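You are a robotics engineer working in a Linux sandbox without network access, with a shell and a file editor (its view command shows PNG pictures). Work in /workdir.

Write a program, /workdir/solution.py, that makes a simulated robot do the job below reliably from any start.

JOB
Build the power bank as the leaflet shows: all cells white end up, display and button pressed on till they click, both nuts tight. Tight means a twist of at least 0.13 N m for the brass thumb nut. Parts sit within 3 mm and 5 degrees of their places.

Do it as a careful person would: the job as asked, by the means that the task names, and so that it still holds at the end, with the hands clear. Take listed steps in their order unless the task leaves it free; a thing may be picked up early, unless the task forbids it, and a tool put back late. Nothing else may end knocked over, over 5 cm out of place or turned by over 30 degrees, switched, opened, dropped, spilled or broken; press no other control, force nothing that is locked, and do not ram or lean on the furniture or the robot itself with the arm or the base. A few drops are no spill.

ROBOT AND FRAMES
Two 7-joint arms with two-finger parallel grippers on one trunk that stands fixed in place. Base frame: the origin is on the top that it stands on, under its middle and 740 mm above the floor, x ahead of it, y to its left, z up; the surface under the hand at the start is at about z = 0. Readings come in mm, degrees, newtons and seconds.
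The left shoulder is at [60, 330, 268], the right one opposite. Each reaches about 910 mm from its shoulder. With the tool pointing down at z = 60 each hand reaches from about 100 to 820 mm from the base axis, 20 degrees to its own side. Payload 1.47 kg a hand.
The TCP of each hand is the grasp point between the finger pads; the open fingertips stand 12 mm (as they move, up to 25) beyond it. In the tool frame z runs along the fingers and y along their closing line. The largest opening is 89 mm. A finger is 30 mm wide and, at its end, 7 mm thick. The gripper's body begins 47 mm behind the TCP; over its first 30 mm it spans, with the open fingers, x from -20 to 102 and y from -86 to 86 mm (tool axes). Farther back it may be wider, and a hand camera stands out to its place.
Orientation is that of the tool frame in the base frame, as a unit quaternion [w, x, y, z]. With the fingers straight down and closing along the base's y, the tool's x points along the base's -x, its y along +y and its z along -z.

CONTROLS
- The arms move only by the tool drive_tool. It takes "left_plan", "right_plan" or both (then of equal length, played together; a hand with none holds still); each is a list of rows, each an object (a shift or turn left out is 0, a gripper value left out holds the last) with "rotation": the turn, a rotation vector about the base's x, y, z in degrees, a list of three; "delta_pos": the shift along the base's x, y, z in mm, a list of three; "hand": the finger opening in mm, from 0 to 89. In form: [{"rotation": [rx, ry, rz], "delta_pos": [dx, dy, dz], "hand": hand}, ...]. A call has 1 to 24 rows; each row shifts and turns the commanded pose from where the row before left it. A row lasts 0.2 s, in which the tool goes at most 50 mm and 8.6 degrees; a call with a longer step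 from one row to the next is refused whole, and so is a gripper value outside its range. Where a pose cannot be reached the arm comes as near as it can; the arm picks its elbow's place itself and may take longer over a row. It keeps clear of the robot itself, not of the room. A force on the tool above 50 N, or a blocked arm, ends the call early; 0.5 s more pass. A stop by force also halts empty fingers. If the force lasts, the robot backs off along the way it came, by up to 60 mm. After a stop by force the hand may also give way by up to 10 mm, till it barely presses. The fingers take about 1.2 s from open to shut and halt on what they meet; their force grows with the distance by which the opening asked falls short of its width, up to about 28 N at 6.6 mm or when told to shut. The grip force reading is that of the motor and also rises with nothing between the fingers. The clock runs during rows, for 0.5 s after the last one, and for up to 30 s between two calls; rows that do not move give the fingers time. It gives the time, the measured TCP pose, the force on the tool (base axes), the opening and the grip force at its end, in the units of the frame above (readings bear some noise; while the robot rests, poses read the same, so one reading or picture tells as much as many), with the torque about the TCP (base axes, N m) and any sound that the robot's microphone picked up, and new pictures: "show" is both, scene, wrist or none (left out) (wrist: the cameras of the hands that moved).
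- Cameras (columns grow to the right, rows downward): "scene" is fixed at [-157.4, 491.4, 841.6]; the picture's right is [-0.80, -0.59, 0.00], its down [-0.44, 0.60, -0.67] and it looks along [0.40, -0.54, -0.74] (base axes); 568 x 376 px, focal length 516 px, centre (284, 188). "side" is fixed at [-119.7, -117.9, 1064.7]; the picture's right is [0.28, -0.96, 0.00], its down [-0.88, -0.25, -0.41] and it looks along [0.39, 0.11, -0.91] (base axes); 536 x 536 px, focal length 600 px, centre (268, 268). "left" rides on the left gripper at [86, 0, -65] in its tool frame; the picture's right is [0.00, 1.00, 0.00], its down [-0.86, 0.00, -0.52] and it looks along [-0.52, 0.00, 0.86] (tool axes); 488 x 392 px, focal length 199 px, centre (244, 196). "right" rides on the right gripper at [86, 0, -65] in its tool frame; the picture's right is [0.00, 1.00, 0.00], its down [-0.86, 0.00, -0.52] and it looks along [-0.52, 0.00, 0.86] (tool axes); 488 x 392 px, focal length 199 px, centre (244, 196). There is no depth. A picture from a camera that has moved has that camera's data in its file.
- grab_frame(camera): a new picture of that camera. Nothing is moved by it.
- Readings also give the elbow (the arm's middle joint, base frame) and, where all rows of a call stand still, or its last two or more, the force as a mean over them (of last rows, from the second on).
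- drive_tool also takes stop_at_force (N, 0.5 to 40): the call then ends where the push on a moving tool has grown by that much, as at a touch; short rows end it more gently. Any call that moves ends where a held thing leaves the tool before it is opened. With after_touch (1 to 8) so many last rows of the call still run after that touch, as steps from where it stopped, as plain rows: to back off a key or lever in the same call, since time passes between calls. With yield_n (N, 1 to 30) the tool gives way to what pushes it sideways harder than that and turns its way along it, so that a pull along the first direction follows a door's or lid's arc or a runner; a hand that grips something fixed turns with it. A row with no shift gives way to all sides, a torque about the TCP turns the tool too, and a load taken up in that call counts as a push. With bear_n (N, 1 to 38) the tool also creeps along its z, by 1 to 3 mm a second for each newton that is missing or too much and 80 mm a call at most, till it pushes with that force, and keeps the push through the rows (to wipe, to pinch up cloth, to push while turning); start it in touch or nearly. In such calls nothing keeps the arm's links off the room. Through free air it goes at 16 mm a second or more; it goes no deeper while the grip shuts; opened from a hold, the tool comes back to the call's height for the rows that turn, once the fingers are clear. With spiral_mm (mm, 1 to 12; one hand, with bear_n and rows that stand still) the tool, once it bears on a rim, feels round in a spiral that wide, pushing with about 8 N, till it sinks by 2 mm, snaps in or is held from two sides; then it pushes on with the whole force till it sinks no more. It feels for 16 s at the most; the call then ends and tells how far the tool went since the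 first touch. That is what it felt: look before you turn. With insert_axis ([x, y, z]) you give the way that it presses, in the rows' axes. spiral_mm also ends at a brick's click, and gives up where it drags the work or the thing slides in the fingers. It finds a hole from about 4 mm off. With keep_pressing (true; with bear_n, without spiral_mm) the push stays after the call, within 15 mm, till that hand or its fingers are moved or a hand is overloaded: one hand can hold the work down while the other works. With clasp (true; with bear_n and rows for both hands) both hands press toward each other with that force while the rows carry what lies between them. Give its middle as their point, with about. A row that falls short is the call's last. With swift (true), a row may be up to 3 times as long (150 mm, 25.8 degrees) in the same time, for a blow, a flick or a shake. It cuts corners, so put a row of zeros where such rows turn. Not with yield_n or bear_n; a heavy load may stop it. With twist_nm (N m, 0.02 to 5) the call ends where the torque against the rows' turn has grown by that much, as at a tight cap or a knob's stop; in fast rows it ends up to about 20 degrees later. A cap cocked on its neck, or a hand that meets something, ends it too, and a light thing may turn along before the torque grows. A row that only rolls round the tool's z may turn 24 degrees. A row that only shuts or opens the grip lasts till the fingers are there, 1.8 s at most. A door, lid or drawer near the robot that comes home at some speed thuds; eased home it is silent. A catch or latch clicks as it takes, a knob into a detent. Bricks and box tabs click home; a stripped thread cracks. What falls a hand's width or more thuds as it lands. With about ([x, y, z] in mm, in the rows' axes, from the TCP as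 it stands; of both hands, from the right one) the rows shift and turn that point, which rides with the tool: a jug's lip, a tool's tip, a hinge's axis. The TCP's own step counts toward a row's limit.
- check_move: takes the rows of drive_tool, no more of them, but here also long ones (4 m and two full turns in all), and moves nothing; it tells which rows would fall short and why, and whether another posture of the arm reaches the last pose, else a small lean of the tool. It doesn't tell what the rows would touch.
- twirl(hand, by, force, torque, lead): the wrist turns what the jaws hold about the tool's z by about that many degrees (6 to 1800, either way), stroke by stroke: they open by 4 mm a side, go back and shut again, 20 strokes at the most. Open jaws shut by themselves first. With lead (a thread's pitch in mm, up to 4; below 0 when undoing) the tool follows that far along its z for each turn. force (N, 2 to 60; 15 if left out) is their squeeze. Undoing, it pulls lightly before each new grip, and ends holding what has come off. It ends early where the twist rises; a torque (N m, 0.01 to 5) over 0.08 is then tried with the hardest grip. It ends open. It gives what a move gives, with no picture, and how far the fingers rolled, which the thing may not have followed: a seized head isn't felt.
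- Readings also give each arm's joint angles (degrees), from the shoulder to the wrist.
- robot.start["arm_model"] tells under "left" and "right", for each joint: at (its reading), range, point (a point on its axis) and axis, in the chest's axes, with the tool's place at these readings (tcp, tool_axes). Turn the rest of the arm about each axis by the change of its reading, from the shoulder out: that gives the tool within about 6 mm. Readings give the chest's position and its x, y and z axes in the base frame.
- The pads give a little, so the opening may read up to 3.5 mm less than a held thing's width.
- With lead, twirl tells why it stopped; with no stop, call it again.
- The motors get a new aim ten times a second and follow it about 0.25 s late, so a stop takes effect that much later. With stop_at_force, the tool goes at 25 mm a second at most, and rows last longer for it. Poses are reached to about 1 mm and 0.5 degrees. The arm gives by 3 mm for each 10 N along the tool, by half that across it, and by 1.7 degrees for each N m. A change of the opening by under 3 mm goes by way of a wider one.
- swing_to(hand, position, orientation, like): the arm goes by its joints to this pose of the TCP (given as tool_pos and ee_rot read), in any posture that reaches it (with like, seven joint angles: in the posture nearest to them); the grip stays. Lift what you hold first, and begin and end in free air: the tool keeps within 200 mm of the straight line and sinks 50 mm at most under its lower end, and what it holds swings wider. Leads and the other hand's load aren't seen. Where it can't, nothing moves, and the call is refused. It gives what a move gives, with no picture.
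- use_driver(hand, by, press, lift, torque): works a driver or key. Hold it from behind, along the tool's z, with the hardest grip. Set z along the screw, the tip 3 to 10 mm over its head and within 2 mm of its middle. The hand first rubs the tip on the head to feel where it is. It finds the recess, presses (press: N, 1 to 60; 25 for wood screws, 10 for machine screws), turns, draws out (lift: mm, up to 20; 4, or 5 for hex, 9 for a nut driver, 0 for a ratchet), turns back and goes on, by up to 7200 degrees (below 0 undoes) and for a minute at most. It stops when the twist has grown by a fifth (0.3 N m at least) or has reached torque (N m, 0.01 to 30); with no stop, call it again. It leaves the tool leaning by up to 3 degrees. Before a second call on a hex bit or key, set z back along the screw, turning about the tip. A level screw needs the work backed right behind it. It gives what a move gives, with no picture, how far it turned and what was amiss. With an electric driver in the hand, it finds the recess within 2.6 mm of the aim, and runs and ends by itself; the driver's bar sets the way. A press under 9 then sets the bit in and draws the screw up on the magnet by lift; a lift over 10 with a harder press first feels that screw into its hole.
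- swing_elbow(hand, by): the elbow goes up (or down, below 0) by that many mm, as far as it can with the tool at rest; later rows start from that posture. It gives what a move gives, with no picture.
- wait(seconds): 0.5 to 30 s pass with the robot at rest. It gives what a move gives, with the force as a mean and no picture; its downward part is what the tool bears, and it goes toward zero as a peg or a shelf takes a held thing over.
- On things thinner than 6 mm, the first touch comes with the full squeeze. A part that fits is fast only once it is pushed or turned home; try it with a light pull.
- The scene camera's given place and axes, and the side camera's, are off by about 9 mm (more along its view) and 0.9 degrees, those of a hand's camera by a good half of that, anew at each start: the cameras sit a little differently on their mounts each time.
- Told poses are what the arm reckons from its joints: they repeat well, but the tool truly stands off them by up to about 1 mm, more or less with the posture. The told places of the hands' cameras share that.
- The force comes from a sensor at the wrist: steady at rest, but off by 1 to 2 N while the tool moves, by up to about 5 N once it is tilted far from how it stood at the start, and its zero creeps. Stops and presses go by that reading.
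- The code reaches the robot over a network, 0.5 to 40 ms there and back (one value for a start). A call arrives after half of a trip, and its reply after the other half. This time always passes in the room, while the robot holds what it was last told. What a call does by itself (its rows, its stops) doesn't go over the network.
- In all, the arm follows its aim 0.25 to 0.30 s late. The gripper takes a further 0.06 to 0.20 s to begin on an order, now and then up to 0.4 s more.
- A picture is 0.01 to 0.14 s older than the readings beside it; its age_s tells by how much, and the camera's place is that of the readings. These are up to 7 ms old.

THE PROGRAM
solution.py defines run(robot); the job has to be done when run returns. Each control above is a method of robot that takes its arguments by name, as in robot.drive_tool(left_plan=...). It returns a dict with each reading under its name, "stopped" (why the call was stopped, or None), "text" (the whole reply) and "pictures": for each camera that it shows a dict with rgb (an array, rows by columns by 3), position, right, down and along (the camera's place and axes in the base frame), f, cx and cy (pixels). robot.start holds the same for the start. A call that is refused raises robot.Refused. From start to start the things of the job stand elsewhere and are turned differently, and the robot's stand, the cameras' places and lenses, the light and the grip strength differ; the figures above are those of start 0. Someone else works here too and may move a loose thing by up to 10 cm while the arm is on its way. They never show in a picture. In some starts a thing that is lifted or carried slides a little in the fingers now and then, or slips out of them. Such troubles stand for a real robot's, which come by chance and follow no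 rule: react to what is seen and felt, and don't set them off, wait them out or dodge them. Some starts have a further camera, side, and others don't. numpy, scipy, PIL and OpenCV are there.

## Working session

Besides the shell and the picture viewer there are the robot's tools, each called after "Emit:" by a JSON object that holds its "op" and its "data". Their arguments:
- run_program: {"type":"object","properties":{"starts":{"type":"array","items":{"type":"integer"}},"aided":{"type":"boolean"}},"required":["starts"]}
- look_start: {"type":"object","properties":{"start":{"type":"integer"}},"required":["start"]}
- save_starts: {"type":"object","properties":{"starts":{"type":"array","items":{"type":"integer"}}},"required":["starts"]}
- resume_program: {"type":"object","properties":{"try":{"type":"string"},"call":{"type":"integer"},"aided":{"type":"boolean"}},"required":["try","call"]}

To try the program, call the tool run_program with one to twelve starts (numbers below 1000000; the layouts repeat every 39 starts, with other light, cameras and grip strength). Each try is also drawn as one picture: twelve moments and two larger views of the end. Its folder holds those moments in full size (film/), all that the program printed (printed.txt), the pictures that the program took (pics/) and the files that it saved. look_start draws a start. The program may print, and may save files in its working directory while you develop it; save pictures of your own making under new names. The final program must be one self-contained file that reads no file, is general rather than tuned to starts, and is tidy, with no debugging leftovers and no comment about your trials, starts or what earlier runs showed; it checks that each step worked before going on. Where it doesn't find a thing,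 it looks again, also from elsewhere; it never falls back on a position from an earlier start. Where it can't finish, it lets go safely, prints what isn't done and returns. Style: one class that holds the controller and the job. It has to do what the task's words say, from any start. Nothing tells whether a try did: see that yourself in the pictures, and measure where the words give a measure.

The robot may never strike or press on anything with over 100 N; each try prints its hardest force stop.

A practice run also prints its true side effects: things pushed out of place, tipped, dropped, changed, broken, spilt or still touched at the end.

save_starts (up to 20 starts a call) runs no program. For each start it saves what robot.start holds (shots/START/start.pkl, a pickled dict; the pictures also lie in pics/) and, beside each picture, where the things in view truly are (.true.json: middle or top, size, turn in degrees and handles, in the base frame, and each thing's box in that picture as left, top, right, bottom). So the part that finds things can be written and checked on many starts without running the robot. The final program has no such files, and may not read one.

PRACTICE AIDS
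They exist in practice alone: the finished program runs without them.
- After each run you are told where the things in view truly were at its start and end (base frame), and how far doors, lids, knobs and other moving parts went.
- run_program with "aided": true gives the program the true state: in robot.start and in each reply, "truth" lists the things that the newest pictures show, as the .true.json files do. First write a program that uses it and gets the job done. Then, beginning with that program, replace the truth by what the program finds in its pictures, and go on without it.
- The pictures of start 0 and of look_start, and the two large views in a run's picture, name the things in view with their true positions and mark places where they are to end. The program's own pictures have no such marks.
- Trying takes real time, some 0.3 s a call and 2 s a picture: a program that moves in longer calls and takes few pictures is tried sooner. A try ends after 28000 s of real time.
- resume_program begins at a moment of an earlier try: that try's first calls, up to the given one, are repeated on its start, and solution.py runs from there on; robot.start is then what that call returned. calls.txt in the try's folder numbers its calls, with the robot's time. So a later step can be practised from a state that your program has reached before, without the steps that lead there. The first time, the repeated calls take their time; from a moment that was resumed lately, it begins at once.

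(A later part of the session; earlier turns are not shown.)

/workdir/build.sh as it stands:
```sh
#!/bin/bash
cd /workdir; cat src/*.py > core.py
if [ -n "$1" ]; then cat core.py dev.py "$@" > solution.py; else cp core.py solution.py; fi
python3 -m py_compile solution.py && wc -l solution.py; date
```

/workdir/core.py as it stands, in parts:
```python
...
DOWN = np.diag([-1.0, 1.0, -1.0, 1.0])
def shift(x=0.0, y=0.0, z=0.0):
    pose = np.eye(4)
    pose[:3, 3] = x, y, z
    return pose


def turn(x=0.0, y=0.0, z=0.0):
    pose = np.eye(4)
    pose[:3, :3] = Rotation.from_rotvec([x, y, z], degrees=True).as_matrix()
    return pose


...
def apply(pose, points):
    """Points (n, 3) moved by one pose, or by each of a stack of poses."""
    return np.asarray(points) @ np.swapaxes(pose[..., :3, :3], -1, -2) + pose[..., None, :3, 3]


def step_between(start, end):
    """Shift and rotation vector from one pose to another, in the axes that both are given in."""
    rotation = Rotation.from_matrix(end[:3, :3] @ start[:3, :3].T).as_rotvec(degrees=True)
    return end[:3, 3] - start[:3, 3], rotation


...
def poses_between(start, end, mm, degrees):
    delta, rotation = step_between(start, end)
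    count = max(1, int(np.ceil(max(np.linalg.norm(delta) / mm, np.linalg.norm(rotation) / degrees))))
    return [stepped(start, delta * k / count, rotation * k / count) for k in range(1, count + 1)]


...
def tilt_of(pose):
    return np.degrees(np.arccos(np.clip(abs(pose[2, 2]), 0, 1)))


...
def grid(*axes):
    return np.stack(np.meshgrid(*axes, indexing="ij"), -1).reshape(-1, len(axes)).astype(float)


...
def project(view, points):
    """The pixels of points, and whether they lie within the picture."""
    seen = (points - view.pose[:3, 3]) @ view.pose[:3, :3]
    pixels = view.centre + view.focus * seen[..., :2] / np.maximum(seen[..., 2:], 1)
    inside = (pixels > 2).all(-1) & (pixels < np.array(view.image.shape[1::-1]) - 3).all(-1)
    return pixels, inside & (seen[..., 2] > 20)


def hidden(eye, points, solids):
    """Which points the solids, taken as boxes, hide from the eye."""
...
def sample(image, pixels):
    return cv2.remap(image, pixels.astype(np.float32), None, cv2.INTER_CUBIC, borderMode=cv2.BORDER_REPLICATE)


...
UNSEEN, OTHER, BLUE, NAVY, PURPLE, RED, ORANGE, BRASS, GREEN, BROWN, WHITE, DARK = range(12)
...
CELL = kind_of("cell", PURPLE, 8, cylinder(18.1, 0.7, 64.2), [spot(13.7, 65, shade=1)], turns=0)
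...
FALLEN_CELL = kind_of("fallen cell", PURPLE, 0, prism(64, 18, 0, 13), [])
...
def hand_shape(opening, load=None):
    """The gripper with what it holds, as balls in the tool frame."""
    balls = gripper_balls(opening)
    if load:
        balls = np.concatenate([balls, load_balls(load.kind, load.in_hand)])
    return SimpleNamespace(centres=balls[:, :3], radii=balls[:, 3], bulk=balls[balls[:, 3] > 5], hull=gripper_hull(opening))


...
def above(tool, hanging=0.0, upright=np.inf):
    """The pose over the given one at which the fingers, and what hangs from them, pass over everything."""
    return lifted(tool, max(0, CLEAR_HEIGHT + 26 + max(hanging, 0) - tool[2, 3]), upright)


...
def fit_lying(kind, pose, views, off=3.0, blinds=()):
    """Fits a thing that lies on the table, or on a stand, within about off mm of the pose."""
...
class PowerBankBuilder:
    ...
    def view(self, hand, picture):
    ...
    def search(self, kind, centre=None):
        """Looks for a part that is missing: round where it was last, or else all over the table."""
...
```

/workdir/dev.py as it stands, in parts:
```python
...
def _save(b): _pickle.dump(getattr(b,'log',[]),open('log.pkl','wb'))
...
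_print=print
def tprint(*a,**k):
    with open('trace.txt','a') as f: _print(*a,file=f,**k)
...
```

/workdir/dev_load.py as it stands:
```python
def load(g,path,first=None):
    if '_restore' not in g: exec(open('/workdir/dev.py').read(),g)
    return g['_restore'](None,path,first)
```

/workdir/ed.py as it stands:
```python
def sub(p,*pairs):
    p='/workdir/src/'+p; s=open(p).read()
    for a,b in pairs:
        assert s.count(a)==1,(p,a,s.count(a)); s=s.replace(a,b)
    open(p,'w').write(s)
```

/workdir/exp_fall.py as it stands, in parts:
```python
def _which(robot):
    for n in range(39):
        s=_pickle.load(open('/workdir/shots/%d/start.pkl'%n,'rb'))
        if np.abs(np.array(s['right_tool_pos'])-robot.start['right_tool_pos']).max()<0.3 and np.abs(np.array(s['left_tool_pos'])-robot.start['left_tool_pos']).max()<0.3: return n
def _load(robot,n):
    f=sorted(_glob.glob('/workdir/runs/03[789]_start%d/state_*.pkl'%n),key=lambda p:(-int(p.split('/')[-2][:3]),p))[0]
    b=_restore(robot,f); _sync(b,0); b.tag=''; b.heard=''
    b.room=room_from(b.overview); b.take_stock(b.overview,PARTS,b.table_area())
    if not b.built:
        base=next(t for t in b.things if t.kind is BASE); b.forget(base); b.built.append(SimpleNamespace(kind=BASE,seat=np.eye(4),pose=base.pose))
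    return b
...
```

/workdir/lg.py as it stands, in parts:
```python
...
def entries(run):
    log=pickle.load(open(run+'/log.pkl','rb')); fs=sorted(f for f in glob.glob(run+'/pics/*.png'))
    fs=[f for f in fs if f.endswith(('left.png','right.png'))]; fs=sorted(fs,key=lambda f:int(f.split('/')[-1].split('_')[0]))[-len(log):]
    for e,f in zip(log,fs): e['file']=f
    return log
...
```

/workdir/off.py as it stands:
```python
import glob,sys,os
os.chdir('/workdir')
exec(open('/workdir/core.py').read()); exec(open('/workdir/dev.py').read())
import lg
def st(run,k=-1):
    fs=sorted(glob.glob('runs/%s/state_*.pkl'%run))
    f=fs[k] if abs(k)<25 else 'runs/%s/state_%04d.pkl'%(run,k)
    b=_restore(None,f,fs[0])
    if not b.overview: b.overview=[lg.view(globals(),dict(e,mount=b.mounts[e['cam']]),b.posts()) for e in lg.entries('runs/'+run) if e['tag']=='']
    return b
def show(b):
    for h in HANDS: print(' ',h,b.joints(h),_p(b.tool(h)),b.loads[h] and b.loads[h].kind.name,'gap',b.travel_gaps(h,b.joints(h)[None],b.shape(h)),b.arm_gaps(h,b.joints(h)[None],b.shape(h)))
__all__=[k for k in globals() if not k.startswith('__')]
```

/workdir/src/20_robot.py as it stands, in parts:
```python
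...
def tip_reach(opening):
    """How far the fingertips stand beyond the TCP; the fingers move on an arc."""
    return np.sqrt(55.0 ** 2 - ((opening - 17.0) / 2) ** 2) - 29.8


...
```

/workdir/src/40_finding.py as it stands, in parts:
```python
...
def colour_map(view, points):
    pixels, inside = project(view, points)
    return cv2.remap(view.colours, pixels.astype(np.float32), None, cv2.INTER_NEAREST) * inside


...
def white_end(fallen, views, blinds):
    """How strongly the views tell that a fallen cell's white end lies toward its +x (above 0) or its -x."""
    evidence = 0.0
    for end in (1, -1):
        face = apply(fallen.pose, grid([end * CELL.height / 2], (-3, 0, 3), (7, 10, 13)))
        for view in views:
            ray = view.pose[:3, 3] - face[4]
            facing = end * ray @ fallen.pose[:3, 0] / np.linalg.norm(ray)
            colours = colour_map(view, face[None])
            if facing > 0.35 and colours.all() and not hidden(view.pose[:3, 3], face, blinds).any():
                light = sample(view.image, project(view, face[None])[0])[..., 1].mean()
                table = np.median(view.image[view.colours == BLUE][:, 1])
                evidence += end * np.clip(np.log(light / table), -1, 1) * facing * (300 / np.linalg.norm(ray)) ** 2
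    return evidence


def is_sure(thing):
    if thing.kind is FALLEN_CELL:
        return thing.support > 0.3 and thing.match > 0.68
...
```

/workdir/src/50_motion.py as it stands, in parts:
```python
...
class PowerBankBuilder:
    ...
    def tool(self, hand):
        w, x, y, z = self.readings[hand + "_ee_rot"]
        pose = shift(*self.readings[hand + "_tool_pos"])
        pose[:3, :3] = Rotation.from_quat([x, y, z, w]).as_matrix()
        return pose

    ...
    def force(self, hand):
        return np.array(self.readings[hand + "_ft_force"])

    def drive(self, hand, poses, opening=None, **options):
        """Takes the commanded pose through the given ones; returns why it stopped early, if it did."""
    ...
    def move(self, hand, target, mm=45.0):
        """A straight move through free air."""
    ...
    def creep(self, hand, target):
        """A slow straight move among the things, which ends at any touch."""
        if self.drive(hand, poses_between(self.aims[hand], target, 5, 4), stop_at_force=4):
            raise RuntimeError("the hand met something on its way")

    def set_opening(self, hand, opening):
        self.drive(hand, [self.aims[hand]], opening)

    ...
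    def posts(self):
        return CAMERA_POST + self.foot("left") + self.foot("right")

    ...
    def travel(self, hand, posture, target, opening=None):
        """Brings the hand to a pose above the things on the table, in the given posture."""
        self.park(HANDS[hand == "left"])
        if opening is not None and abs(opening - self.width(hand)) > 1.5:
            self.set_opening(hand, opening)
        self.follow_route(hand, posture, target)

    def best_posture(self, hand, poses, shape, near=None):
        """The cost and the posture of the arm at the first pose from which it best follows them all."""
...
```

```bash
cd /workdir && cat runs/044_start31/trace.txt | cut -c1-220 | head -70; echo; cat runs/044_start36/trace.txt | cut -c1-260 | head -70
```

```text
=== topple 0 74.8
  lay 8.850054281411081 right (180.0 200.0 0.0 y-135.0 t0.0)
  OFF 1 [  54.    1.   -6.   40.    5.   76. -127.] [  33.    2.   16.   40.    3.   76. -126.]
  refit cell (305.0 -132.3 -0.2 y-0.3 t0.0) [-0.30 -0.10 0.01|0.00 0.00 0.00] 0.76/47
  refit cell (305.4 -132.2 -0.0 y-0.3 t0.0) [0.40 0.08 0.10|0.00 0.00 -0.00] 0.67/114
  grip -0.7 17.8 [ 0.   0.1 -0.1]
  load [0.33 0.10 -0.01|-0.03 0.06 -0.07] now [7.21 0.21 -35.08|-0.20 -44.79 0.10] 0.07/58
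  refit cell (240.1 -629.1 0.0 y28.5 t0.0) [0.52 0.68 0.00|0.00 0.00 -1.53] 0.75/66
TRUTH [([239.0, -629.0, 9.0], -61.0, 90)]
  search cell [  97.5 -744.   417.5 -460.4]
  found fallen cell (239.7 -629.6 0.0 y28.7 t0.0) 0.66 0.98
  white end -0.25
  white end -0.52
  plan fallen cell (239.7 -629.6 0.0 y-151.3 t0.0) right 23.6 0 18.2 (490.0 50.0 0.0 y-75.0 t0.0) 103.3
  refit cell (239.9 -629.6 0.0 y-151.6 t0.0) [-0.14 0.04 0.00|0.00 0.00 -0.27] 0.62/67
  refit cell (240.7 -629.7 0.0 y-151.6 t0.0) [-0.66 0.45 0.00|0.00 0.00 -0.04] 0.48/143
  grip -0.8 17.8 [-0.3 -0.3  0. ]
  load [0.25 0.00 0.08|0.00 0.25 0.32] now [-0.35 0.00 -27.42|0.11 0.22 0.48] 0.17/59
  slid? 0.17 0.31 [-4.60 -0.01 5.38|-0.00 -3.90 0.09]
  refit cell (490.3 49.6 0.0 y-75.4 t0.0) [0.50 0.16 0.00|0.00 0.00 -0.37] 0.77/68
TRUTH [([490.0, 49.0, 9.0], 15.0, 90)]
  plan fallen cell (490.3 49.6 0.0 y-75.4 t0.0) right 4.6 45 18.2 (290.0 100.0 0.0 y-75.0 t0.0) 169.1
  refit cell (490.5 47.9 0.0 y-75.2 t0.0) [1.70 -0.21 0.00|0.00 0.00 0.17] 0.65/44
  refit cell (490.3 48.5 0.0 y-75.3 t0.0) [-0.66 0.01 0.00|0.00 0.00 -0.07] 0.71/115
  grip -1.04 17.8 [-0.6 -0.3  0.3]
  load [-0.12 -0.03 -0.43|-0.07 -0.11 0.00] now [-23.07 -0.00 -51.55|-0.06 44.88 -0.03] 0.73/44
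  refit cell (290.1 100.4 0.1 y-75.0 t0.0) [-0.35 0.17 0.08|0.00 0.00 -0.00] 0.63/97
TRUTH [([324.0, 56.0, 33.0], -111.0, 0), ([290.0, 100.0, 33.0], 27.0, 180)]
  plan cell (290.1 100.4 0.1 y-75.0 t0.0) right 1.6 0 18.2 None 240.0
RESULT cell True
end 98 240.0 cpu 93

  plan spacer (149.5 -311.0 0.2 y-0.2 t0.0) left 16.9 50 12 (280.0 -140.0 0.0 y-15.0 t0.0) 47.3
  refit spacer (150.4 -310.9 0.2 y-0.2 t0.0) [0.88 0.19 -0.01|0.00 0.00 0.00] 0.74/33
  refit spacer (150.3 -311.0 0.2 y-0.2 t0.0) [-0.02 -0.14 -0.03|0.00 0.00 0.00] 0.75/93
!! Trouble: something is in the way of the fingers.
  plan spacer (150.3 -311.0 0.2 y-0.2 t0.0) left 21.9 35 12 (280.0 -140.0 0.0 y165.0 t0.0) 59.7
  refit spacer (150.3 -311.1 0.2 y-0.2 t0.0) [-0.00 -0.15 -0.01|0.00 0.00 0.00] 0.82/37
  CHECK 24 left hand would fall short: row 6 (row 6: the arm would meet the robot's body; short by 21.0 mm and 0.0 degrees; no clear posture reaches the last pose from here; it does with the tool turned by [4.0, -15.0, 0.0] degrees about the base axes)
!! Trouble: the arm cannot get down to the spacer that way.
  plan spacer (150.3 -311.1 0.2 y-0.2 t0.0) left 27.1 35 12 (280.0 -140.0 0.0 y165.0 t0.0) 98.7
  refit spacer (150.2 -311.2 0.2 y-0.2 t0.0) [-0.10 -0.01 -0.01|0.00 0.00 0.00] 0.82/37
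  CHECK 30 left hand would fall short: row 6 (row 6: the arm would meet the robot's body; short by 21.0 mm and 0.0 degrees; no clear posture reaches the last pose from here; it does with the tool turned by [4.0, -15.0, 0.0] degrees about the base axes)
!! Trouble: the arm cannot get down to the spacer that way.
  plan spacer (150.2 -311.2 0.2 y-0.2 t0.0) left 34.2 50 12 (280.0 -140.0 0.0 y-15.0 t0.0) 133.5
  refit spacer (150.2 -311.2 0.2 y-0.2 t0.0) [-0.07 -0.08 0.01|0.00 0.00 0.00] 0.81/33
  refit spacer (150.0 -311.1 0.1 y-0.2 t0.0) [-0.16 0.14 -0.04|0.00 0.00 -0.00] 0.78/92
!! Trouble: something is in the way of the fingers.
  plan spacer (150.0 -311.1 0.1 y-0.2 t0.0) left 39.3 50 12 (280.0 -140.0 0.0 y-15.0 t0.0) 188.9
  refit spacer (150.2 -311.1 0.1 y-0.2 t0.0) [0.15 -0.01 0.00|0.00 0.00 0.00] 0.79/33
  refit spacer (150.3 -310.9 0.2 y-0.2 t0.0) [0.13 0.20 0.02|0.00 0.00 0.00] 0.75/93
!! Trouble: something is in the way of the fingers.
  plan spacer (150.3 -310.9 0.2 y-0.2 t0.0) left 44.2 58 12 (270.0 -100.0 0.0 y-30.0 t0.0) 240.1
  refit spacer (150.0 -310.6 0.1 y-0.2 t0.0) [-0.30 0.30 -0.00|0.00 0.00 0.00] 0.87/29
  search button [  31.16 -420.54  351.16 -100.54]
  found button (117.6 -237.3 0.4 y-0.0 t0.0) 0.74 0.91
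!! Trouble: the button is not where it was.
  plan spacer (150.0 -310.6 0.1 y-0.2 t0.0) right 51.1 58 12 (270.0 -100.0 0.0 y120.0 t0.0) 302.3
  refit spacer (149.6 -310.9 0.2 y-0.2 t0.0) [-0.34 -0.31 0.01|0.00 0.00 0.00] 0.81/29
  CHECK 89 right hand would fall short: row 6 (row 6: the arm would meet the robot's body; short by 19.0 mm and 0.0 degrees; no clear posture reaches the last pose from here)
!! Trouble: the arm cannot get down to the spacer that way.
  plan spacer (149.6 -310.9 0.2 y-0.2 t0.0) right 56.9 50 12 (270.0 -100.0 0.0 y90.0 t0.0) 343.5
  refit spacer (149.9 -311.2 0.2 y-0.2 t0.0) [0.30 -0.26 0.00|0.00 0.00 0.00] 0.76/34
  refit spacer (149.6 -311.5 0.1 y-0.2 t0.0) [-0.31 -0.30 -0.07|0.00 0.00 -0.00] 0.68/95
!! Trouble: something is in the way of the fingers.
  plan spacer (149.6 -311.5 0.1 y-0.2 t0.0) left 61.1 35 12 (280.0 -140.0 0.0 y165.0 t0.0) 395.4
  refit spacer (150.0 -311.3 0.1 y-0.2 t0.0) [0.33 0.23 -0.02|0.00 0.00 -0.00] 0.79/37
  CHECK 116 left hand would fall short: row 6 (row 6: the arm would meet the robot's body; short by 21.0 mm and 0.0 degrees; no clear posture reaches the last pose from here; it does with the tool turned by [4.0, -15.0, 0.0] degrees about the base axes)
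!! Trouble: the arm cannot get down to the spacer that way.
  plan spacer (150.0 -311.3 0.1 y-0.2 t0.0) left 63.5 35 12 (280.0 -140.0 0.0 y165.0 t0.0) 444.9
  refit spacer (149.9 -311.1 0.1 y-0.2 t0.0) [-0.04 0.15 -0.01|0.00 0.00 0.00] 0.80/37
  CHECK 122 left hand would fall short: row 6 (row 6: the arm would meet the robot's body; short by 21.0 mm and 0.0 degrees; no clear posture reaches the last pose from here; it does with the tool turned by [4.0, -15.0, 0.0] degrees about the base axes)
!! Trouble: the arm cannot get down to the spacer that way.
RESULT spacer False
end 122 477.7 cpu 484
```

```bash
cd /workdir && export OMP_NUM_THREADS=1 && sed -n 1,24p runs/044_start36/calls.txt | cut -c1-330; cat > we2.py <<'E'
from off import *
from off import _print,_p
import off,pickle
exec(open('exp_fall.py').read(),vars(off))
n=31
s=pickle.load(open('shots/%d/start.pkl'%n,'rb')); b=off._load(SimpleNamespace(start=s),n)
rows=[]
for run,pose in (('044_start31',shift(239.7,-629.6)@turn(z=28.7)),('044_start28',None),('044_start37',None)):
    es=lg.entries('runs/'+run); _print(run,[(e['n'],e['cam']) for e in es])
E
python3 we2.py; grep -n "found fallen\|TRUTH\|white end" runs/044_start28/trace.txt runs/044_start37/trace.txt | cut -c1-200
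```

```text
1 32.1 s swing_to
2 34.9 s swing_to
3 36.6 s drive_tool
4 39.1 s swing_to
5 40.1 s wait
6 40.1 s grab_frame
7 41.3 s drive_tool
8 41.3 s check_move
9 46.6 s drive_tool
10 48.5 s drive_tool
11 49.5 s wait
12 49.5 s grab_frame
13 50.6 s drive_tool
14 53.5 s drive_tool
15 54.7 s drive_tool
16 56.7 s wait
17 56.8 s check_move
18 59.7 s drive_tool
19 93.3 s swing_to
20 94.7 s swing_to
21 95.7 s wait
22 95.7 s grab_frame
23 96.7 s drive_tool
24 96.7 s check_move
044_start31 [(7, 'right'), (13, 'right'), (23, 'right'), (30, 'right'), (35, 'right'), (38, 'right'), (41, 'right'), (44, 'right'), (48, 'right'), (53, 'right'), (63, 'right'), (69, 'right'), (74, 'right'), (80, 'right'), (90, 'right'), (97, 'right')]
044_start28 [(7, 'right'), (13, 'right'), (23, 'right'), (30, 'right'), (36, 'right'), (39, 'right'), (42, 'right'), (45, 'right'), (49, 'right'), (52, 'right'), (55, 'right'), (58, 'right'), (61, 'right'), (64, 'right'), (68, 'right'), (71, 'right'), (74, 'right'), (78, 'right'), (81, 'right'), (84, 'right'), (87, 'right'), (90, 'right'), (93, 'right'), (97, 'right'), (103, 'right'), (113, 'right'), (120, 'right')]
044_start37 [(6, 'right'), (12, 'right'), (22, 'right'), (29, 'right'), (35, 'right'), (38, 'right'), (41, 'right'), (44, 'right'), (48, 'right'), (51, 'right'), (56, 'right'), (62, 'right'), (72, 'right'), (79, 'right'), (84, 'right'), (90, 'right'), (101, 'right'), (108, 'right'), (114, 'right'), (117, 'right'), (120, 'right'), (130, 'left'), (135, 'left'), (144, 'left'), (150, 'left'), (160, 'right'), (165, 'right'), (174, 'right'), (180, 'right'), (189, 'left'), (195, 'left'), (204, 'left'), (211, 'left')]
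runs/044_start28/trace.txt:8:TRUTH [([400.0, 100.0, 9.0], -74.0, 90)]
runs/044_start28/trace.txt:10:  found fallen cell (400.7 100.8 0.0 y15.9 t0.0) 0.80 0.98
runs/044_start28/trace.txt:11:  white end 0.16
runs/044_start28/trace.txt:12:  white end 0.25
runs/044_start28/trace.txt:13:  white end 0.41
runs/044_start28/trace.txt:14:  white end -0.11
runs/044_start28/trace.txt:15:  white end 0.15
runs/044_start28/trace.txt:16:  white end -0.36
runs/044_start28/trace.txt:17:  white end -0.19
runs/044_start28/trace.txt:18:  white end -0.08
runs/044_start28/trace.txt:19:  white end 0.15
runs/044_start28/trace.txt:20:  white end -0.39
runs/044_start28/trace.txt:21:  white end -0.17
runs/044_start28/trace.txt:22:  white end -0.17
runs/044_start28/trace.txt:23:  white end -0.17
runs/044_start28/trace.txt:24:  white end -0.1
runs/044_start28/trace.txt:25:  white end -0.49
runs/044_start28/trace.txt:26:  white end -0.17
runs/044_start28/trace.txt:27:  white end -0.77
runs/044_start28/trace.txt:34:TRUTH [([190.0, -60.0, 33.0], -122.0, 0)]
runs/044_start37/trace.txt:8:TRUTH [([460.0, -649.0, 9.0], -103.0, 90)]
runs/044_start37/trace.txt:10:  found fallen cell (459.8 -648.8 0.0 y166.8 t0.0) 0.72 0.94
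runs/044_start37/trace.txt:11:  white end -0.05
runs/044_start37/trace.txt:12:  white end -0.03
runs/044_start37/trace.txt:13:  white end 0.49
runs/044_start37/trace.txt:14:  white end 1.0
runs/044_start37/trace.txt:21:TRUTH [([171.0, -30.0, 33.0], -41.0, 0)]
runs/044_start37/trace.txt:31:TRUTH [([190.0, 220.0, 9.0], 1.0, 90)]
runs/044_start37/trace.txt:33:  found fallen cell (189.9 220.1 0.0 y90.5 t0.0) 0.71 0.98
runs/044_start37/trace.txt:34:  white end 0.51
runs/044_start37/trace.txt:42:TRUTH []
runs/044_start37/trace.txt:50:TRUTH [([199.0, 80.0, 9.0], -60.0, 90)]
runs/044_start37/trace.txt:59:TRUTH [([291.0, 99.0, 33.0], -64.0, 180)]
```

```bash
cd /workdir && export OMP_NUM_THREADS=1 && cat > we2.py <<'E'
from off import *
from off import _print,_p
import off,pickle
exec(open('exp_fall.py').read(),vars(off))
n=31
s=pickle.load(open('shots/%d/start.pkl'%n,'rb')); b=off._load(SimpleNamespace(start=s),n)
CASES=(('044_start31',shift(239.7,-629.6)@turn(z=28.7),35,53),('044_start28',shift(400.7,100.8)@turn(z=195.9),36,97),('044_start37',shift(459.8,-648.8)@turn(z=166.8),35,56),('044_start37',shift(189.9,220.1)@turn(z=90.5),114,135))
tiles=[]
for run,pose,a,z in CASES:
    for e in lg.entries('runs/'+run):
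        if a<=e['n']<=z:
            v=lg.view(globals(),e,b.posts())
            px,ins=project(v,apply(pose,[(0,0,9),(32.5,0,9),(-32.5,0,9)]))
            if not ins.all(): continue
            c=px[0].round().astype(int); half=28; sc=4
            im=cv2.warpAffine(v.rgb,np.array([[sc,0,sc*(half-c[0])],[0,sc,sc*(half-c[1])]],float),(2*half*sc,)*2,flags=cv2.INTER_CUBIC)
            cv2.circle(im,tuple(((px[1]-c+half)*sc).round().astype(int).tolist()),2,(0,255,0),-1)
            cv2.putText(im,'%s %d'%(run[-2:],e['n']),(2,14),0,0.5,(255,255,0))
            tiles.append(im)
while len(tiles)%7: tiles.append(np.zeros_like(tiles[0]))
cv2.imwrite('v/we.png',np.vstack([np.hstack(tiles[i:i+7]) for i in range(0,len(tiles),7)])[...,::-1])
E
python3 we2.py
```

```text
(no output)
```

View /workdir/v/we.png

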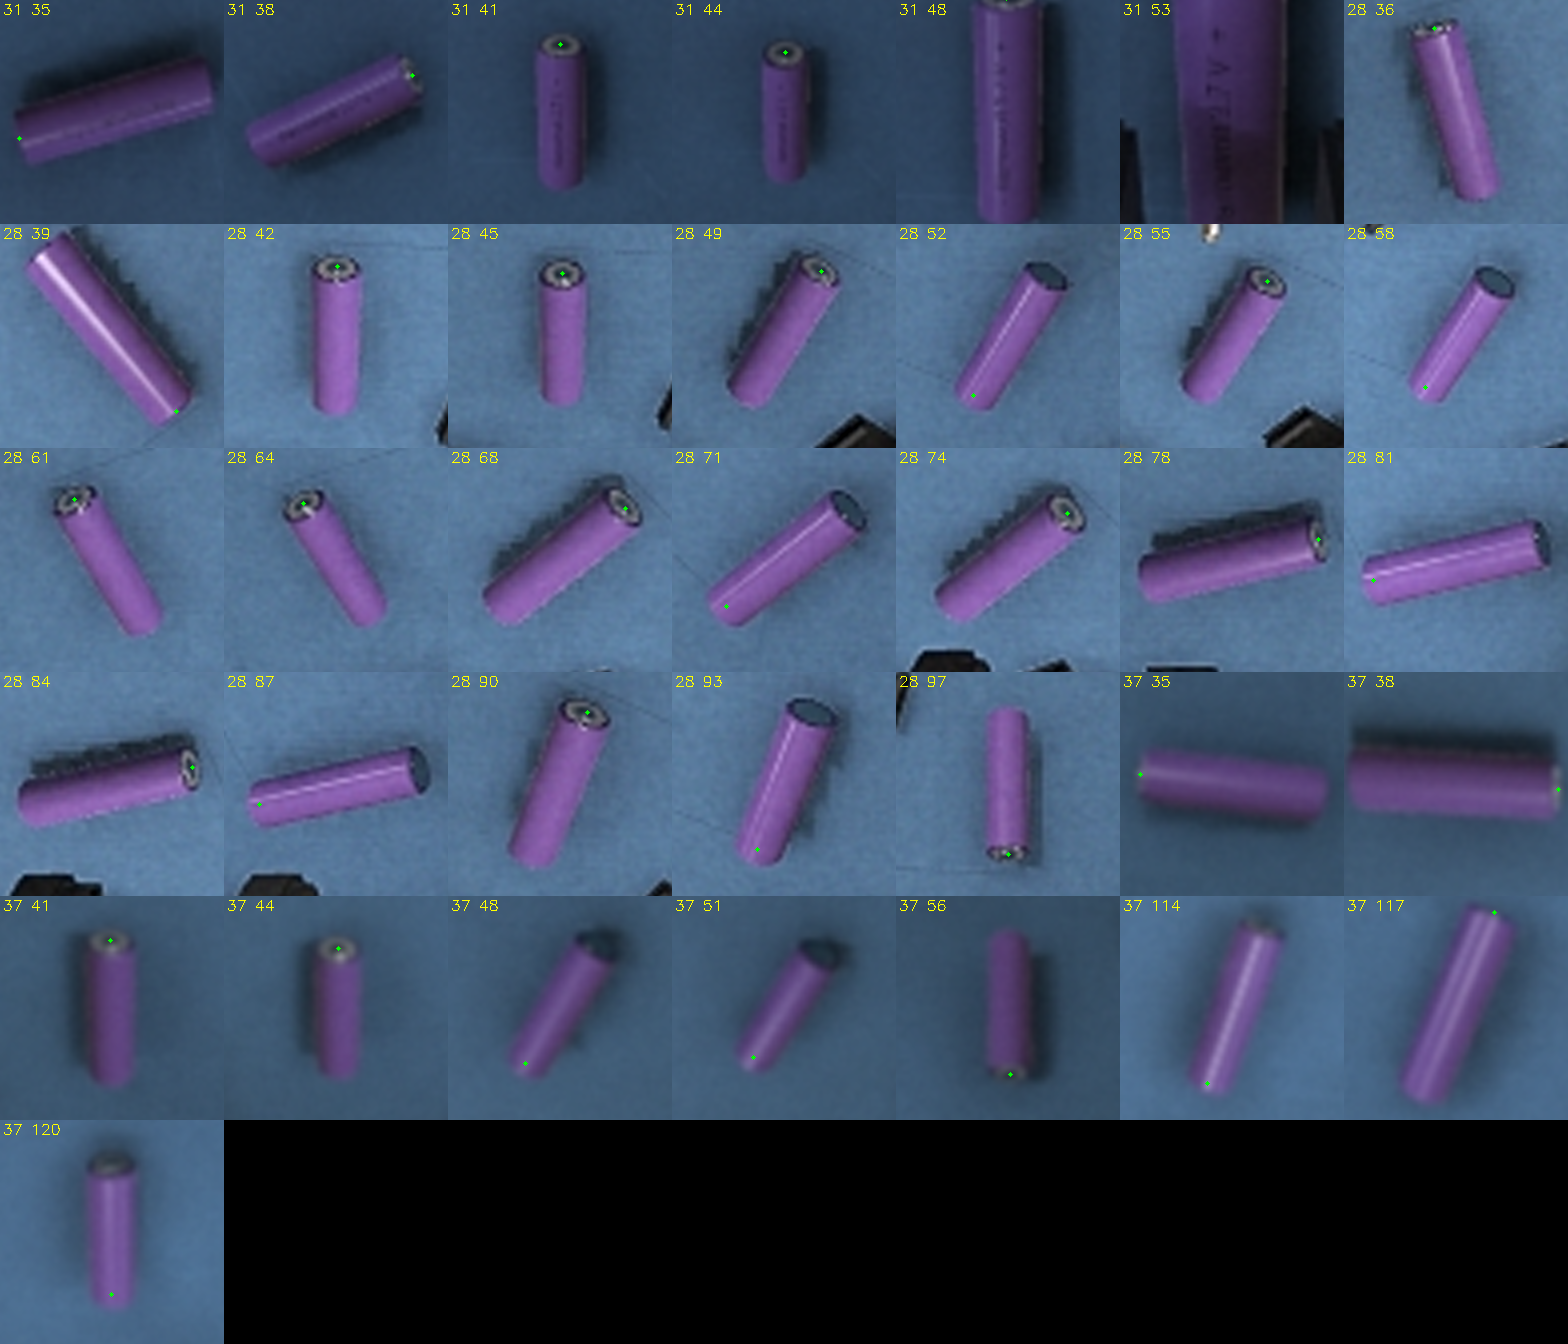

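```bash
cd /workdir && export OMP_NUM_THREADS=1 && cat > we3.py <<'E'
from off import *
from off import _print,_p
import off,pickle
exec(open('exp_fall.py').read(),vars(off))
n=31
s=pickle.load(open('shots/%d/start.pkl'%n,'rb')); b=off._load(SimpleNamespace(start=s),n)
CASES=(('044_start31',shift(239.7,-629.6)@turn(z=28.7),35,53),('044_start28',shift(400.7,100.8)@turn(z=195.9),36,97),('044_start37',shift(459.8,-648.8)@turn(z=166.8),35,56),('044_start37',shift(189.9,220.1)@turn(z=270.5),114,135))
for run,pose,a,z in CASES:
    for e in lg.entries('runs/'+run):
        if a<=e['n']<=z:
            v=lg.view(globals(),e,b.posts())
            p2=fit_lying(FALLEN_CELL,pose,[v],1.5)[0]
            for end in (1,-1):
                ang=np.radians(np.arange(0,360,30))
                mid=np.array([end*32.5,0,9.05])
                ray=v.pose[:3,3]-apply(pose,[mid])[0]; facing=end*ray@pose[:3,0]/np.linalg.norm(ray)
                if facing<0.25: continue
                out=[]
                for P in (pose,p2):
                    rings=np.array([[mid+r*np.array([0,np.cos(t),np.sin(t)]) for t in ang] for r in (1,3,5.2)])
                    px,ins=project(v,apply(P,rings.reshape(-1,3)))
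                    c=sample(v.image,px.reshape(3,-1,2))
                    table=np.median(v.image[v.colours==BLUE],0)
                    rel=np.log(np.maximum(c.mean(1),1e-3)/table)
                    sleeve=sample(v.image,project(v,apply(P,grid([end*20,end*10],(-3,0,3),[17])))[0][None]).mean((0,1))
                    out+=['ring-ctr %.2f'%(rel[2,1]-rel[0,1]),'G %.2f'%rel[2,1],'R %.2f'%rel[2,0],'R-B %.2f'%(rel[2,0]-rel[2,2]),'|']
                _print(run[-2:],e['n'],'WHITE' if end>0 else 'metal','f%.2f d%.0f'%(facing,np.linalg.norm(ray)),*out)
E
python3 we3.py
```

```text
31 38 WHITE f0.28 d301 ring-ctr -0.05 G -0.12 R 0.61 R-B 0.94 | ring-ctr 0.07 G -0.14 R 0.58 R-B 0.93 |
31 41 WHITE f0.56 d295 ring-ctr 1.15 G -0.17 R 0.59 R-B 1.14 | ring-ctr 0.95 G -0.24 R 0.50 R-B 1.10 |
31 44 WHITE f0.65 d319 ring-ctr 1.17 G -0.25 R 0.51 R-B 1.14 | ring-ctr 1.14 G -0.28 R 0.45 R-B 1.12 |
31 48 WHITE f0.25 d220 ring-ctr 0.60 G -0.03 R 0.64 R-B 0.92 | ring-ctr 0.64 G -0.05 R 0.60 R-B 0.91 |
31 53 WHITE f0.45 d125 ring-ctr 1.37 G 0.30 R 1.04 R-B 1.29 | ring-ctr 0.99 G -0.02 R 0.68 R-B 1.16 |
28 36 WHITE f0.25 d289 ring-ctr 0.15 G -0.19 R 0.52 R-B 0.82 | ring-ctr 0.52 G -0.22 R 0.35 R-B 0.71 |
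28 42 WHITE f0.56 d289 ring-ctr 0.90 G -0.03 R 0.60 R-B 0.95 | ring-ctr 0.95 G -0.06 R 0.55 R-B 0.93 |
28 45 WHITE f0.65 d314 ring-ctr 1.18 G 0.07 R 0.72 R-B 0.97 | ring-ctr 1.02 G 0.01 R 0.63 R-B 0.94 |
28 49 WHITE f0.49 d292 ring-ctr 0.77 G -0.15 R 0.51 R-B 0.86 | ring-ctr 0.72 G -0.19 R 0.39 R-B 0.80 |
28 52 metal f0.49 d292 ring-ctr -0.16 G -1.79 R -1.57 R-B 0.01 | ring-ctr 0.06 G -1.62 R -1.56 R-B -0.03 |
28 55 WHITE f0.57 d316 ring-ctr 0.80 G -0.30 R 0.28 R-B 0.80 | ring-ctr 0.66 G -0.36 R 0.18 R-B 0.72 |
28 58 metal f0.56 d316 ring-ctr -0.26 G -1.44 R -1.33 R-B -0.01 | ring-ctr -0.13 G -1.32 R -1.30 R-B -0.03 |
28 61 WHITE f0.50 d291 ring-ctr 0.73 G -0.19 R 0.41 R-B 0.85 | ring-ctr 0.77 G -0.22 R 0.36 R-B 0.82 |
28 64 WHITE f0.58 d316 ring-ctr 0.73 G -0.11 R 0.51 R-B 0.92 | ring-ctr 0.78 G -0.13 R 0.46 R-B 0.90 |
28 68 WHITE f0.46 d280 ring-ctr 0.30 G -0.35 R 0.28 R-B 0.83 | ring-ctr 0.56 G -0.32 R 0.26 R-B 0.81 |
28 71 metal f0.46 d280 ring-ctr -0.05 G -1.31 R -1.15 R-B 0.06 | ring-ctr 0.07 G -1.24 R -1.19 R-B -0.01 |
28 74 WHITE f0.56 d301 ring-ctr 0.72 G -0.13 R 0.50 R-B 0.89 | ring-ctr 0.71 G -0.19 R 0.36 R-B 0.83 |
28 78 WHITE f0.30 d286 ring-ctr 0.26 G -0.11 R 0.45 R-B 0.72 | ring-ctr 0.29 G -0.11 R 0.40 R-B 0.66 |
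28 81 metal f0.30 d285 ring-ctr 0.08 G -1.54 R -1.19 R-B 0.16 | ring-ctr 0.17 G -1.42 R -1.27 R-B 0.04 |
28 84 WHITE f0.39 d306 ring-ctr 0.77 G 0.01 R 0.54 R-B 0.76 | ring-ctr 0.64 G -0.00 R 0.52 R-B 0.73 |
28 87 metal f0.40 d306 ring-ctr -0.13 G -1.43 R -1.12 R-B 0.05 | ring-ctr -0.02 G -1.28 R -1.22 R-B -0.06 |
28 90 WHITE f0.51 d279 ring-ctr 0.77 G -0.38 R 0.24 R-B 0.90 | ring-ctr 0.77 G -0.39 R 0.20 R-B 0.88 |
28 93 metal f0.51 d279 ring-ctr -0.19 G -1.21 R -1.15 R-B -0.06 | ring-ctr -0.02 G -1.09 R -1.11 R-B -0.08 |
28 97 WHITE f0.41 d342 ring-ctr 0.35 G -0.38 R 0.28 R-B 0.82 | ring-ctr 0.48 G -0.37 R 0.23 R-B 0.77 |
37 41 WHITE f0.57 d294 ring-ctr 0.41 G -0.05 R 0.60 R-B 0.92 | ring-ctr 0.44 G -0.05 R 0.58 R-B 0.90 |
37 44 WHITE f0.65 d318 ring-ctr 0.45 G 0.09 R 0.75 R-B 0.97 | ring-ctr 0.50 G 0.07 R 0.72 R-B 0.96 |
37 48 metal f0.50 d296 ring-ctr -0.09 G -1.23 R -0.94 R-B 0.11 | ring-ctr -0.05 G -1.25 R -1.26 R-B -0.08 |
37 51 metal f0.58 d320 ring-ctr -0.19 G -1.23 R -1.05 R-B -0.02 | ring-ctr -0.14 G -1.19 R -1.23 R-B -0.14 |
37 56 WHITE f0.44 d352 ring-ctr 0.30 G -0.42 R 0.22 R-B 0.75 | ring-ctr 0.31 G -0.41 R 0.19 R-B 0.72 |
37 120 WHITE f0.57 d294 ring-ctr -0.04 G -0.98 R -0.40 R-B 0.72 | ring-ctr 0.19 G -0.96 R -0.49 R-B 0.65 |
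37 130 WHITE f0.90 d584 ring-ctr 0.04 G 0.72 R 1.91 R-B 2.36 | ring-ctr 0.04 G 0.72 R 1.91 R-B 2.36 |
37 135 WHITE f0.97 d564 ring-ctr 0.00 G -3.13 R -1.16 R-B 1.43 | ring-ctr 0.00 G -3.13 R -1.16 R-B 1.43 |
```

```bash
cd /workdir && grep -h "PROBE\|^slant" runs/04[23]_start11/trace.txt | cut -c1-250 | head -40; grep -h "plan\|CHECK\|grip " runs/044_start11/trace.txt runs/044_start35/trace.txt runs/044_start20/trace.txt runs/044_start9/trace.txt| cut -c1-250 | head -50
```

```text
slant -42 4.190955824560248 [  0.23  -3.71   0.11 136.27  -0.2   89.45  -0.24]
PROBE -35 0 20.2 every row is in reach
PROBE -35 20 20.2 every row is in reach
PROBE -35 -20 20.2 every row is in reach
PROBE -42 0 20.2 every row is in reach
PROBE -42 20 20.2 every row is in reach
PROBE -42 -20 20.2 every row is in reach
PROBE -46 0 20.2 every row is in reach
PROBE -46 20 20.2 every row is in reach
PROBE -46 -20 20.2 every row is in reach
PROBE -35 0 16.2 every row is in reach
PROBE -35 20 16.2 every row is in reach
PROBE -35 -20 16.2 every row is in reach
PROBE -42 0 16.2 every row is in reach
PROBE -42 20 16.2 every row is in reach
PROBE -42 -20 16.2 every row is in reach
PROBE -46 0 16.2 every row is in reach
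PROBE -46 20 16.2 every row is in reach
PROBE -46 -20 16.2 every row is in reach
slant 42 5.704004630926588 [ 93.59  32.89 -98.53 135.18  19.24  94.68 154.02]
PROBE 42 0 20.2 every row is in reach
PROBE 42 20 20.2 every row is in reach
PROBE 42 -20 20.2 every row is in reach
PROBE 42 0 16.2 every row is in reach
PROBE 42 20 16.2 every row is in reach
PROBE 42 -20 16.2 every row is in reach
slant 50 2.5599193852684334 [ 69.74  35.87 -77.03 120.98  18.62 102.56 153.59]
PROBE 50 0 20.2 every row is in reach
PROBE 50 20 20.2 every row is in reach
PROBE 50 -20 20.2 every row is in reach
PROBE 58 0 20.2 every row is in reach
PROBE 58 20 20.2 every row is in reach
PROBE 58 -20 20.2 every row is in reach
PROBE 66 0 20.2 every row is in reach
PROBE 66 20 20.2 every row is in reach
PROBE 66 -20 20.2 every row is in reach
PROBE 50 0 16.2 every row is in reach
PROBE 50 20 16.2 every row is in reach
PROBE 50 -20 16.2 every row is in reach
PROBE 58 0 16.2 every row is in reach
  plan button (146.6 -331.1 0.0 y0.6 t0.0) right 23.1 58 11.2 (460.0 0.0 0.0 y105.0 t0.0) 51.4
  CHECK 8 right hand would fall short: row 6 (row 6: the arm would meet the robot's body; short by 13.0 mm and 0.0 degrees; no clear posture reaches the last pose from here; it does with the tool turned by [6.0, -11.0, -9.0] degrees about the base ax
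  plan button (146.2 -329.7 0.0 y0.6 t0.0) right 27.5 58 11.2 (460.0 0.0 0.0 y105.0 t0.0) 46.2
  CHECK 14 right hand would fall short: row 6 (row 6: the arm would meet the robot's body; short by 13.0 mm and 0.0 degrees; no clear posture reaches the last pose from here; it does with the tool turned by [6.0, -11.0, -9.0] degrees about the base a
  plan button (146.6 -329.9 0.0 y0.6 t0.0) right 35.3 58 11.2 (460.0 0.0 0.0 y105.0 t0.0) 79.5
  CHECK 20 right hand would fall short: row 6 (row 6: the arm would meet the robot's body; short by 13.0 mm and 0.0 degrees; no clear posture reaches the last pose from here; it does with the tool turned by [6.0, -11.0, -9.0] degrees about the base a
  plan button (146.8 -329.7 0.0 y0.6 t0.0) right 43.2 58 11.2 (460.0 0.0 0.0 y105.0 t0.0) 114.3
  CHECK 26 right hand would fall short: row 6 (row 6: the arm would meet the robot's body; short by 13.0 mm and 0.0 degrees; no clear posture reaches the last pose from here; it does with the tool turned by [6.0, -11.0, -9.0] degrees about the base a
  plan button (146.4 -329.9 0.0 y0.6 t0.0) right 51.4 58 11.2 (460.0 0.0 0.0 y105.0 t0.0) 149.2
  CHECK 32 right hand would fall short: row 6 (row 6: the arm would meet the robot's body; short by 13.0 mm and 0.0 degrees; no clear posture reaches the last pose from here; it does with the tool turned by [6.0, -11.0, -9.0] degrees about the base a
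  plan button (146.5 -329.8 0.0 y0.6 t0.0) right 59.3 58 11.2 (460.0 0.0 0.0 y105.0 t0.0) 184.1
  CHECK 38 right hand would fall short: row 6 (row 6: the arm would meet the robot's body; short by 13.0 mm and 0.0 degrees; no clear posture reaches the last pose from here; it does with the tool turned by [6.0, -11.0, -9.0] degrees about the base a
  plan button (146.7 -329.7 0.0 y0.6 t0.0) right 67.2 58 11.2 (460.0 0.0 0.0 y105.0 t0.0) 218.9
  CHECK 44 right hand would fall short: row 6 (row 6: the arm would meet the robot's body; short by 13.0 mm and 0.0 degrees; no clear posture reaches the last pose from here; it does with the tool turned by [6.0, -11.0, -9.0] degrees about the base a
  plan button (146.4 -329.9 0.0 y0.6 t0.0) right 75.4 58 11.2 (460.0 0.0 0.0 y105.0 t0.0) 253.1
  CHECK 50 right hand would fall short: row 6 (row 6: the arm would meet the robot's body; short by 13.0 mm and 0.0 degrees; no clear posture reaches the last pose from here; it does with the tool turned by [6.0, -11.0, -9.0] degrees about the base a
  plan button (146.4 -329.9 0.0 y0.6 t0.0) right 83.4 58 11.2 (460.0 0.0 0.0 y105.0 t0.0) 288.0
  CHECK 56 right hand would fall short: row 6 (row 6: the arm would meet the robot's body; short by 12.0 mm and 0.0 degrees; no clear posture reaches the last pose from here; it does with the tool turned by [6.0, -11.0, -9.0] degrees about the base a
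  plan button (146.9 -329.6 0.0 y0.6 t0.0) right 62.3 42 11.2 (480.0 -130.0 0.0 y-90.0 t0.0) 322.8
  CHECK 63 right hand would fall short: row 6 (row 6: the arm would meet the robot's body; short by 23.0 mm and 0.0 degrees; no clear posture reaches the last pose from here)
  plan spacer (40.2 -243.5 -0.1 y-0.7 t0.0) left 16.4 25 12 (170.0 -60.0 0.0 y-60.0 t0.0) 187.4
  CHECK 9 left hand would fall short: row 6 (row 6: the arm would meet the robot's body; short by 22.0 mm and 0.0 degrees; no clear posture reaches the last pose from here; it does with the tool turned by [7.0, -26.0, 13.0] degrees about the base axe
  plan spacer (40.1 -243.9 -0.1 y-0.7 t0.0) left 23.8 35 12 (330.0 -50.0 0.0 y105.0 t0.0) 43.5
  CHECK 17 left hand would fall short: row 6 (row 6: the arm would meet the robot's body; short by 24.0 mm and 0.0 degrees; no clear posture reaches the last pose from here)
  plan spacer (40.9 -243.4 -0.1 y-0.7 t0.0) left 27.7 50 12 (330.0 -90.0 0.0 y-120.0 t0.0) 82.8
  grip 0.48 11.5 [-0.2 -0.1  0.4]
  plan spacer (329.1 -90.3 -0.0 y-120.0 t0.0) left 1.2 0 12 None 161.5
  plan spacer (108.7 -245.5 0.1 y-0.2 t0.0) left 11.9 42 12 (220.0 40.0 0.0 y30.0 t0.0) 51.7
  plan spacer (142.4 -169.8 -0.2 y-0.0 t0.0) left 2.2 0 12 None 82.6
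  plan cell (126.1 261.9 -0.0 y-1.8 t0.0) right 9.4 35 18.2 (420.0 -10.0 0.0 y-90.0 t0.0) 53.8
  grip -1.11 17.9 [-2.5 -0.3  0.6]
  plan cell (420.5 -9.7 0.0 y-75.0 t0.0) right 1.3 0 18.2 None 77.4
```

```bash
cd /workdir && export OMP_NUM_THREADS=1 && python3 - <<'E'
from ed import sub
sub('40_finding.py',('''    """How strongly the views tell that a fallen cell's white end lies toward its +x (above 0) or its -x."""
    evidence = 0.0
    for end in (1, -1):
        face = apply(fallen.pose, grid([end * CELL.height / 2], (-3, 0, 3), (7, 10, 13)))
        for view in views:
            ray = view.pose[:3, 3] - face[4]
            facing = end * ray @ fallen.pose[:3, 0] / np.linalg.norm(ray)
            colours = colour_map(view, face[None])
            if facing > 0.35 and colours.all() and not hidden(view.pose[:3, 3], face, blinds).any():
                light = sample(view.image, project(view, face[None])[0])[..., 1].mean()
                table = np.median(view.image[view.colours == BLUE][:, 1])
                evidence += end * np.clip(np.log(light / table), -1, 1) * facing * (300 / np.linalg.norm(ray)) ** 2
    return evidence
''','''    """How strongly the views tell that a fallen cell's white end lies toward its +x (above 0) or its -x.

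    The white end is a pale ring round a darker pole; the other end is bare metal, which mirrors the table."""
    angles, evidence = np.radians(np.arange(0, 360, 30)), 0.0
    circles = np.array([1, 5.2])[:, None, None] * np.c_[0 * angles, np.cos(angles), np.sin(angles)]
    for end in (1, -1):
        face = apply(fallen.pose, circles + (end * CELL.height / 2, 0, CELL.radius))
        for view in views:
            ray = view.pose[:3, 3] - face.mean((0, 1))
            facing = end * ray @ fallen.pose[:3, 0] / np.linalg.norm(ray)
            if facing > 0.35 and colour_map(view, face).all() and not hidden(view.pose[:3, 3], face, blinds).any():
                table = np.median(view.image[view.colours == BLUE], 0)
                pole, ring = np.log(np.maximum(sample(view.image, project(view, face)[0]).mean(1), 1e-3) / table)
                whiteness = ring[1] - pole[1] + min(ring[0] - ring[2], 0.8) - 0.4
                evidence += end * np.clip(whiteness, -1, 1) * facing * (300 / np.linalg.norm(ray)) ** 2
    return evidence
'''))
E
./build.sh exp_run.py; cat > we4.py <<'E'
from off import *
from off import _print,_p
import off,pickle
exec(open('exp_fall.py').read(),vars(off))
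n=31
s=pickle.load(open('shots/%d/start.pkl'%n,'rb')); b=off._load(SimpleNamespace(start=s),n)
CASES=(('044_start31',shift(239.7,-629.6)@turn(z=28.7),35,53),('044_start28',shift(400.7,100.8)@turn(z=195.9),36,97),('044_start37',shift(459.8,-648.8)@turn(z=166.8),35,56),('044_start37',shift(189.9,220.1)@turn(z=270.5),114,120))
for run,pose,a,z in CASES:
    _print(run,[round(white_end(SimpleNamespace(pose=pose),[lg.view(globals(),e,b.posts())],[]),2) for e in lg.entries('runs/'+run) if a<=e['n']<=z])
import json
for n in (28,29,31,32,33,34,37,38):
    s=pickle.load(open('shots/%d/start.pkl'%n,'rb')); b=off._load(SimpleNamespace(start=s),n)
    _print(n,[(t.kind.name,t.pose[:2,3].round()) for t in b.things+b.built if np.linalg.norm(t.pose[:2,3]-(150,-330))<200])
E
python3 we4.py
```

```text
2008 solution.py
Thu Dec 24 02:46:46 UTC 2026
044_start31 [0.0, 0.0, np.float64(0.58), np.float64(0.57), 0.0, np.float64(2.59)]
044_start28 [0.0, 0.0, np.float64(0.6), np.float64(0.59), np.float64(0.51), np.float64(0.23), np.float64(0.51), np.float64(0.33), np.float64(0.51), np.float64(0.48), np.float64(0.23), np.float64(0.18), np.float64(0.53), 0.0, 0.0, np.float64(0.38), np.float64(0.15), np.float64(0.59), np.float64(0.38), np.float64(0.18)]
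044_start37 [0.0, 0.0, np.float64(0.44), np.float64(0.46), np.float64(0.18), np.float64(0.28), np.float64(0.2)]
044_start37 [0.0, 0.0, np.float64(0.12)]
28 [('cell holder', array([ 302., -318.])), ('contact plate', array([ 166., -149.])), ('button', array([ 113., -233.]))]
29 [('contact plate', array([ 315., -307.])), ('spacer', array([ 283., -424.])), ('cell cap', array([ 221., -489.]))]
31 [('spacer', array([ 238., -209.])), ('spacer', array([ 170., -298.])), ('cell cap', array([ 150., -443.])), ('contact plate', array([ 271., -353.]))]
32 [('cell cap', array([ 248., -365.])), ('spacer', array([ 203., -268.])), ('contact plate', array([ 199., -158.]))]
33 [('spacer', array([ 167., -219.])), ('spacer', array([ 268., -299.])), ('cell holder', array([ 271., -434.])), ('cell', array([ 197., -145.]))]
34 [('contact plate', array([ 177., -217.])), ('thumb nut', array([ 236., -321.]))]
37 [('cell holder', array([ 340., -308.])), ('button', array([ 280., -339.])), ('base', array([ 234., -237.]))]
38 [('cell holder', array([ 257., -413.])), ('spacer', array([ 154., -171.])), ('contact plate', array([ 217., -173.]))]
```

```bash
cd /workdir && export OMP_NUM_THREADS=1 && sed '/^def run(robot)/,$d' exp_fall.py > exp_lib2.py && cat > exp_probe.py <<'E'
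def _G(P,az,s,yaw=0,op=11.2):
    return shift(*P)@turn(z=az+yaw+180*(s<0))@shift(0,0,0.7)@DOWN@turn(y=s)@shift(15*np.sign(s),0,-tip_reach(op))
def _limit(b,h,foot,az,s,yaw,op):
    import re
    u=turn(z=az)[:3,0]; G=_G(foot+190*u,az,s,yaw,op)
    line=[b.aims[h],above(G,4,3),G]
    line=[line[0]]+[p for a,c in zip(line,line[1:]) for p in poses_between(a,c,60,25)]+[shift(*(-130*u))@G]
    rows=[dict(zip(('delta_pos','rotation'),[v.tolist() for v in step_between(p,r)])) for p,r in zip(line,line[1:])]
    t=b.robot.check_move(**{h+'_plan':rows})['text']
    m=re.search(r'short: rows? ([\d, \-a-z]+) \(.*?short by ([\d.]+) mm',t)
    ok=m and m.group(1).strip()==str(len(rows))
    tprint('LIM',h,az,s,yaw,op,(60+float(m.group(2))) if ok else None,'' if ok and 'body' in t else t[:260].replace('\n',' '))
def run(robot):
    import traceback
    n=_which(robot); b=_load(robot,n); foot=b.arms['right'].foot
    try:
        h,az={29:('left',0),32:('right',0),38:('left',50),34:('left',100),33:('left',15)}[n]
        u=turn(z=az)[:3,0]
        A=above(_G(foot+190*u,az,35),4,3); cost,q=b.best_posture(h,[A,_G(foot+190*u,az,35)],hand_shape(16.2)); tprint(cost,q)
        b.travel(h,q,A,16.2)
        if n!=33:
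            for s in (1,10,20,28,35,42,50,58,66,-10,-20,-30):
                for yaw in (0,25,-25) if s>0 else (0,):
                    _limit(b,h,foot,az,s,yaw,16.2)
            b.set_opening(h,22)
            for s in (20,35,50): _limit(b,h,foot,az,s,0,22)
        if n==29:
            b.set_opening(h,16.2)
            for s in (20,35,50):
                G=shift(z=1)@_G(foot+135*u,az,s,0,16.2); b.move(h,above(G,4,3)); b.creep(h,G)
                st=b.drive(h,poses_between(G,shift(*(-70*u))@G,4,5)); T=b.tool(h)
                tprint('REAL',s,st,apply(T,[(-15,0,tip_reach(16.2))])[0]-foot,tilt_of(T),b.force(h),b.last['text'][:300])
                b.aims[h]=T; b.move(h,shift(z=3)@G); b.move(h,above(G,4,3))
    except Exception as e:
        tprint(traceback.format_exc()); _print('CRASH',repr(e)[:100])
    finally: _save(b); tprint('end',b.ncall,b.readings.get('time'),'cpu %.0f'%_time.process_time())
E
./build.sh exp_lib2.py exp_probe.py
```

```text
2096 solution.py
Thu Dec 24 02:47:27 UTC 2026
```

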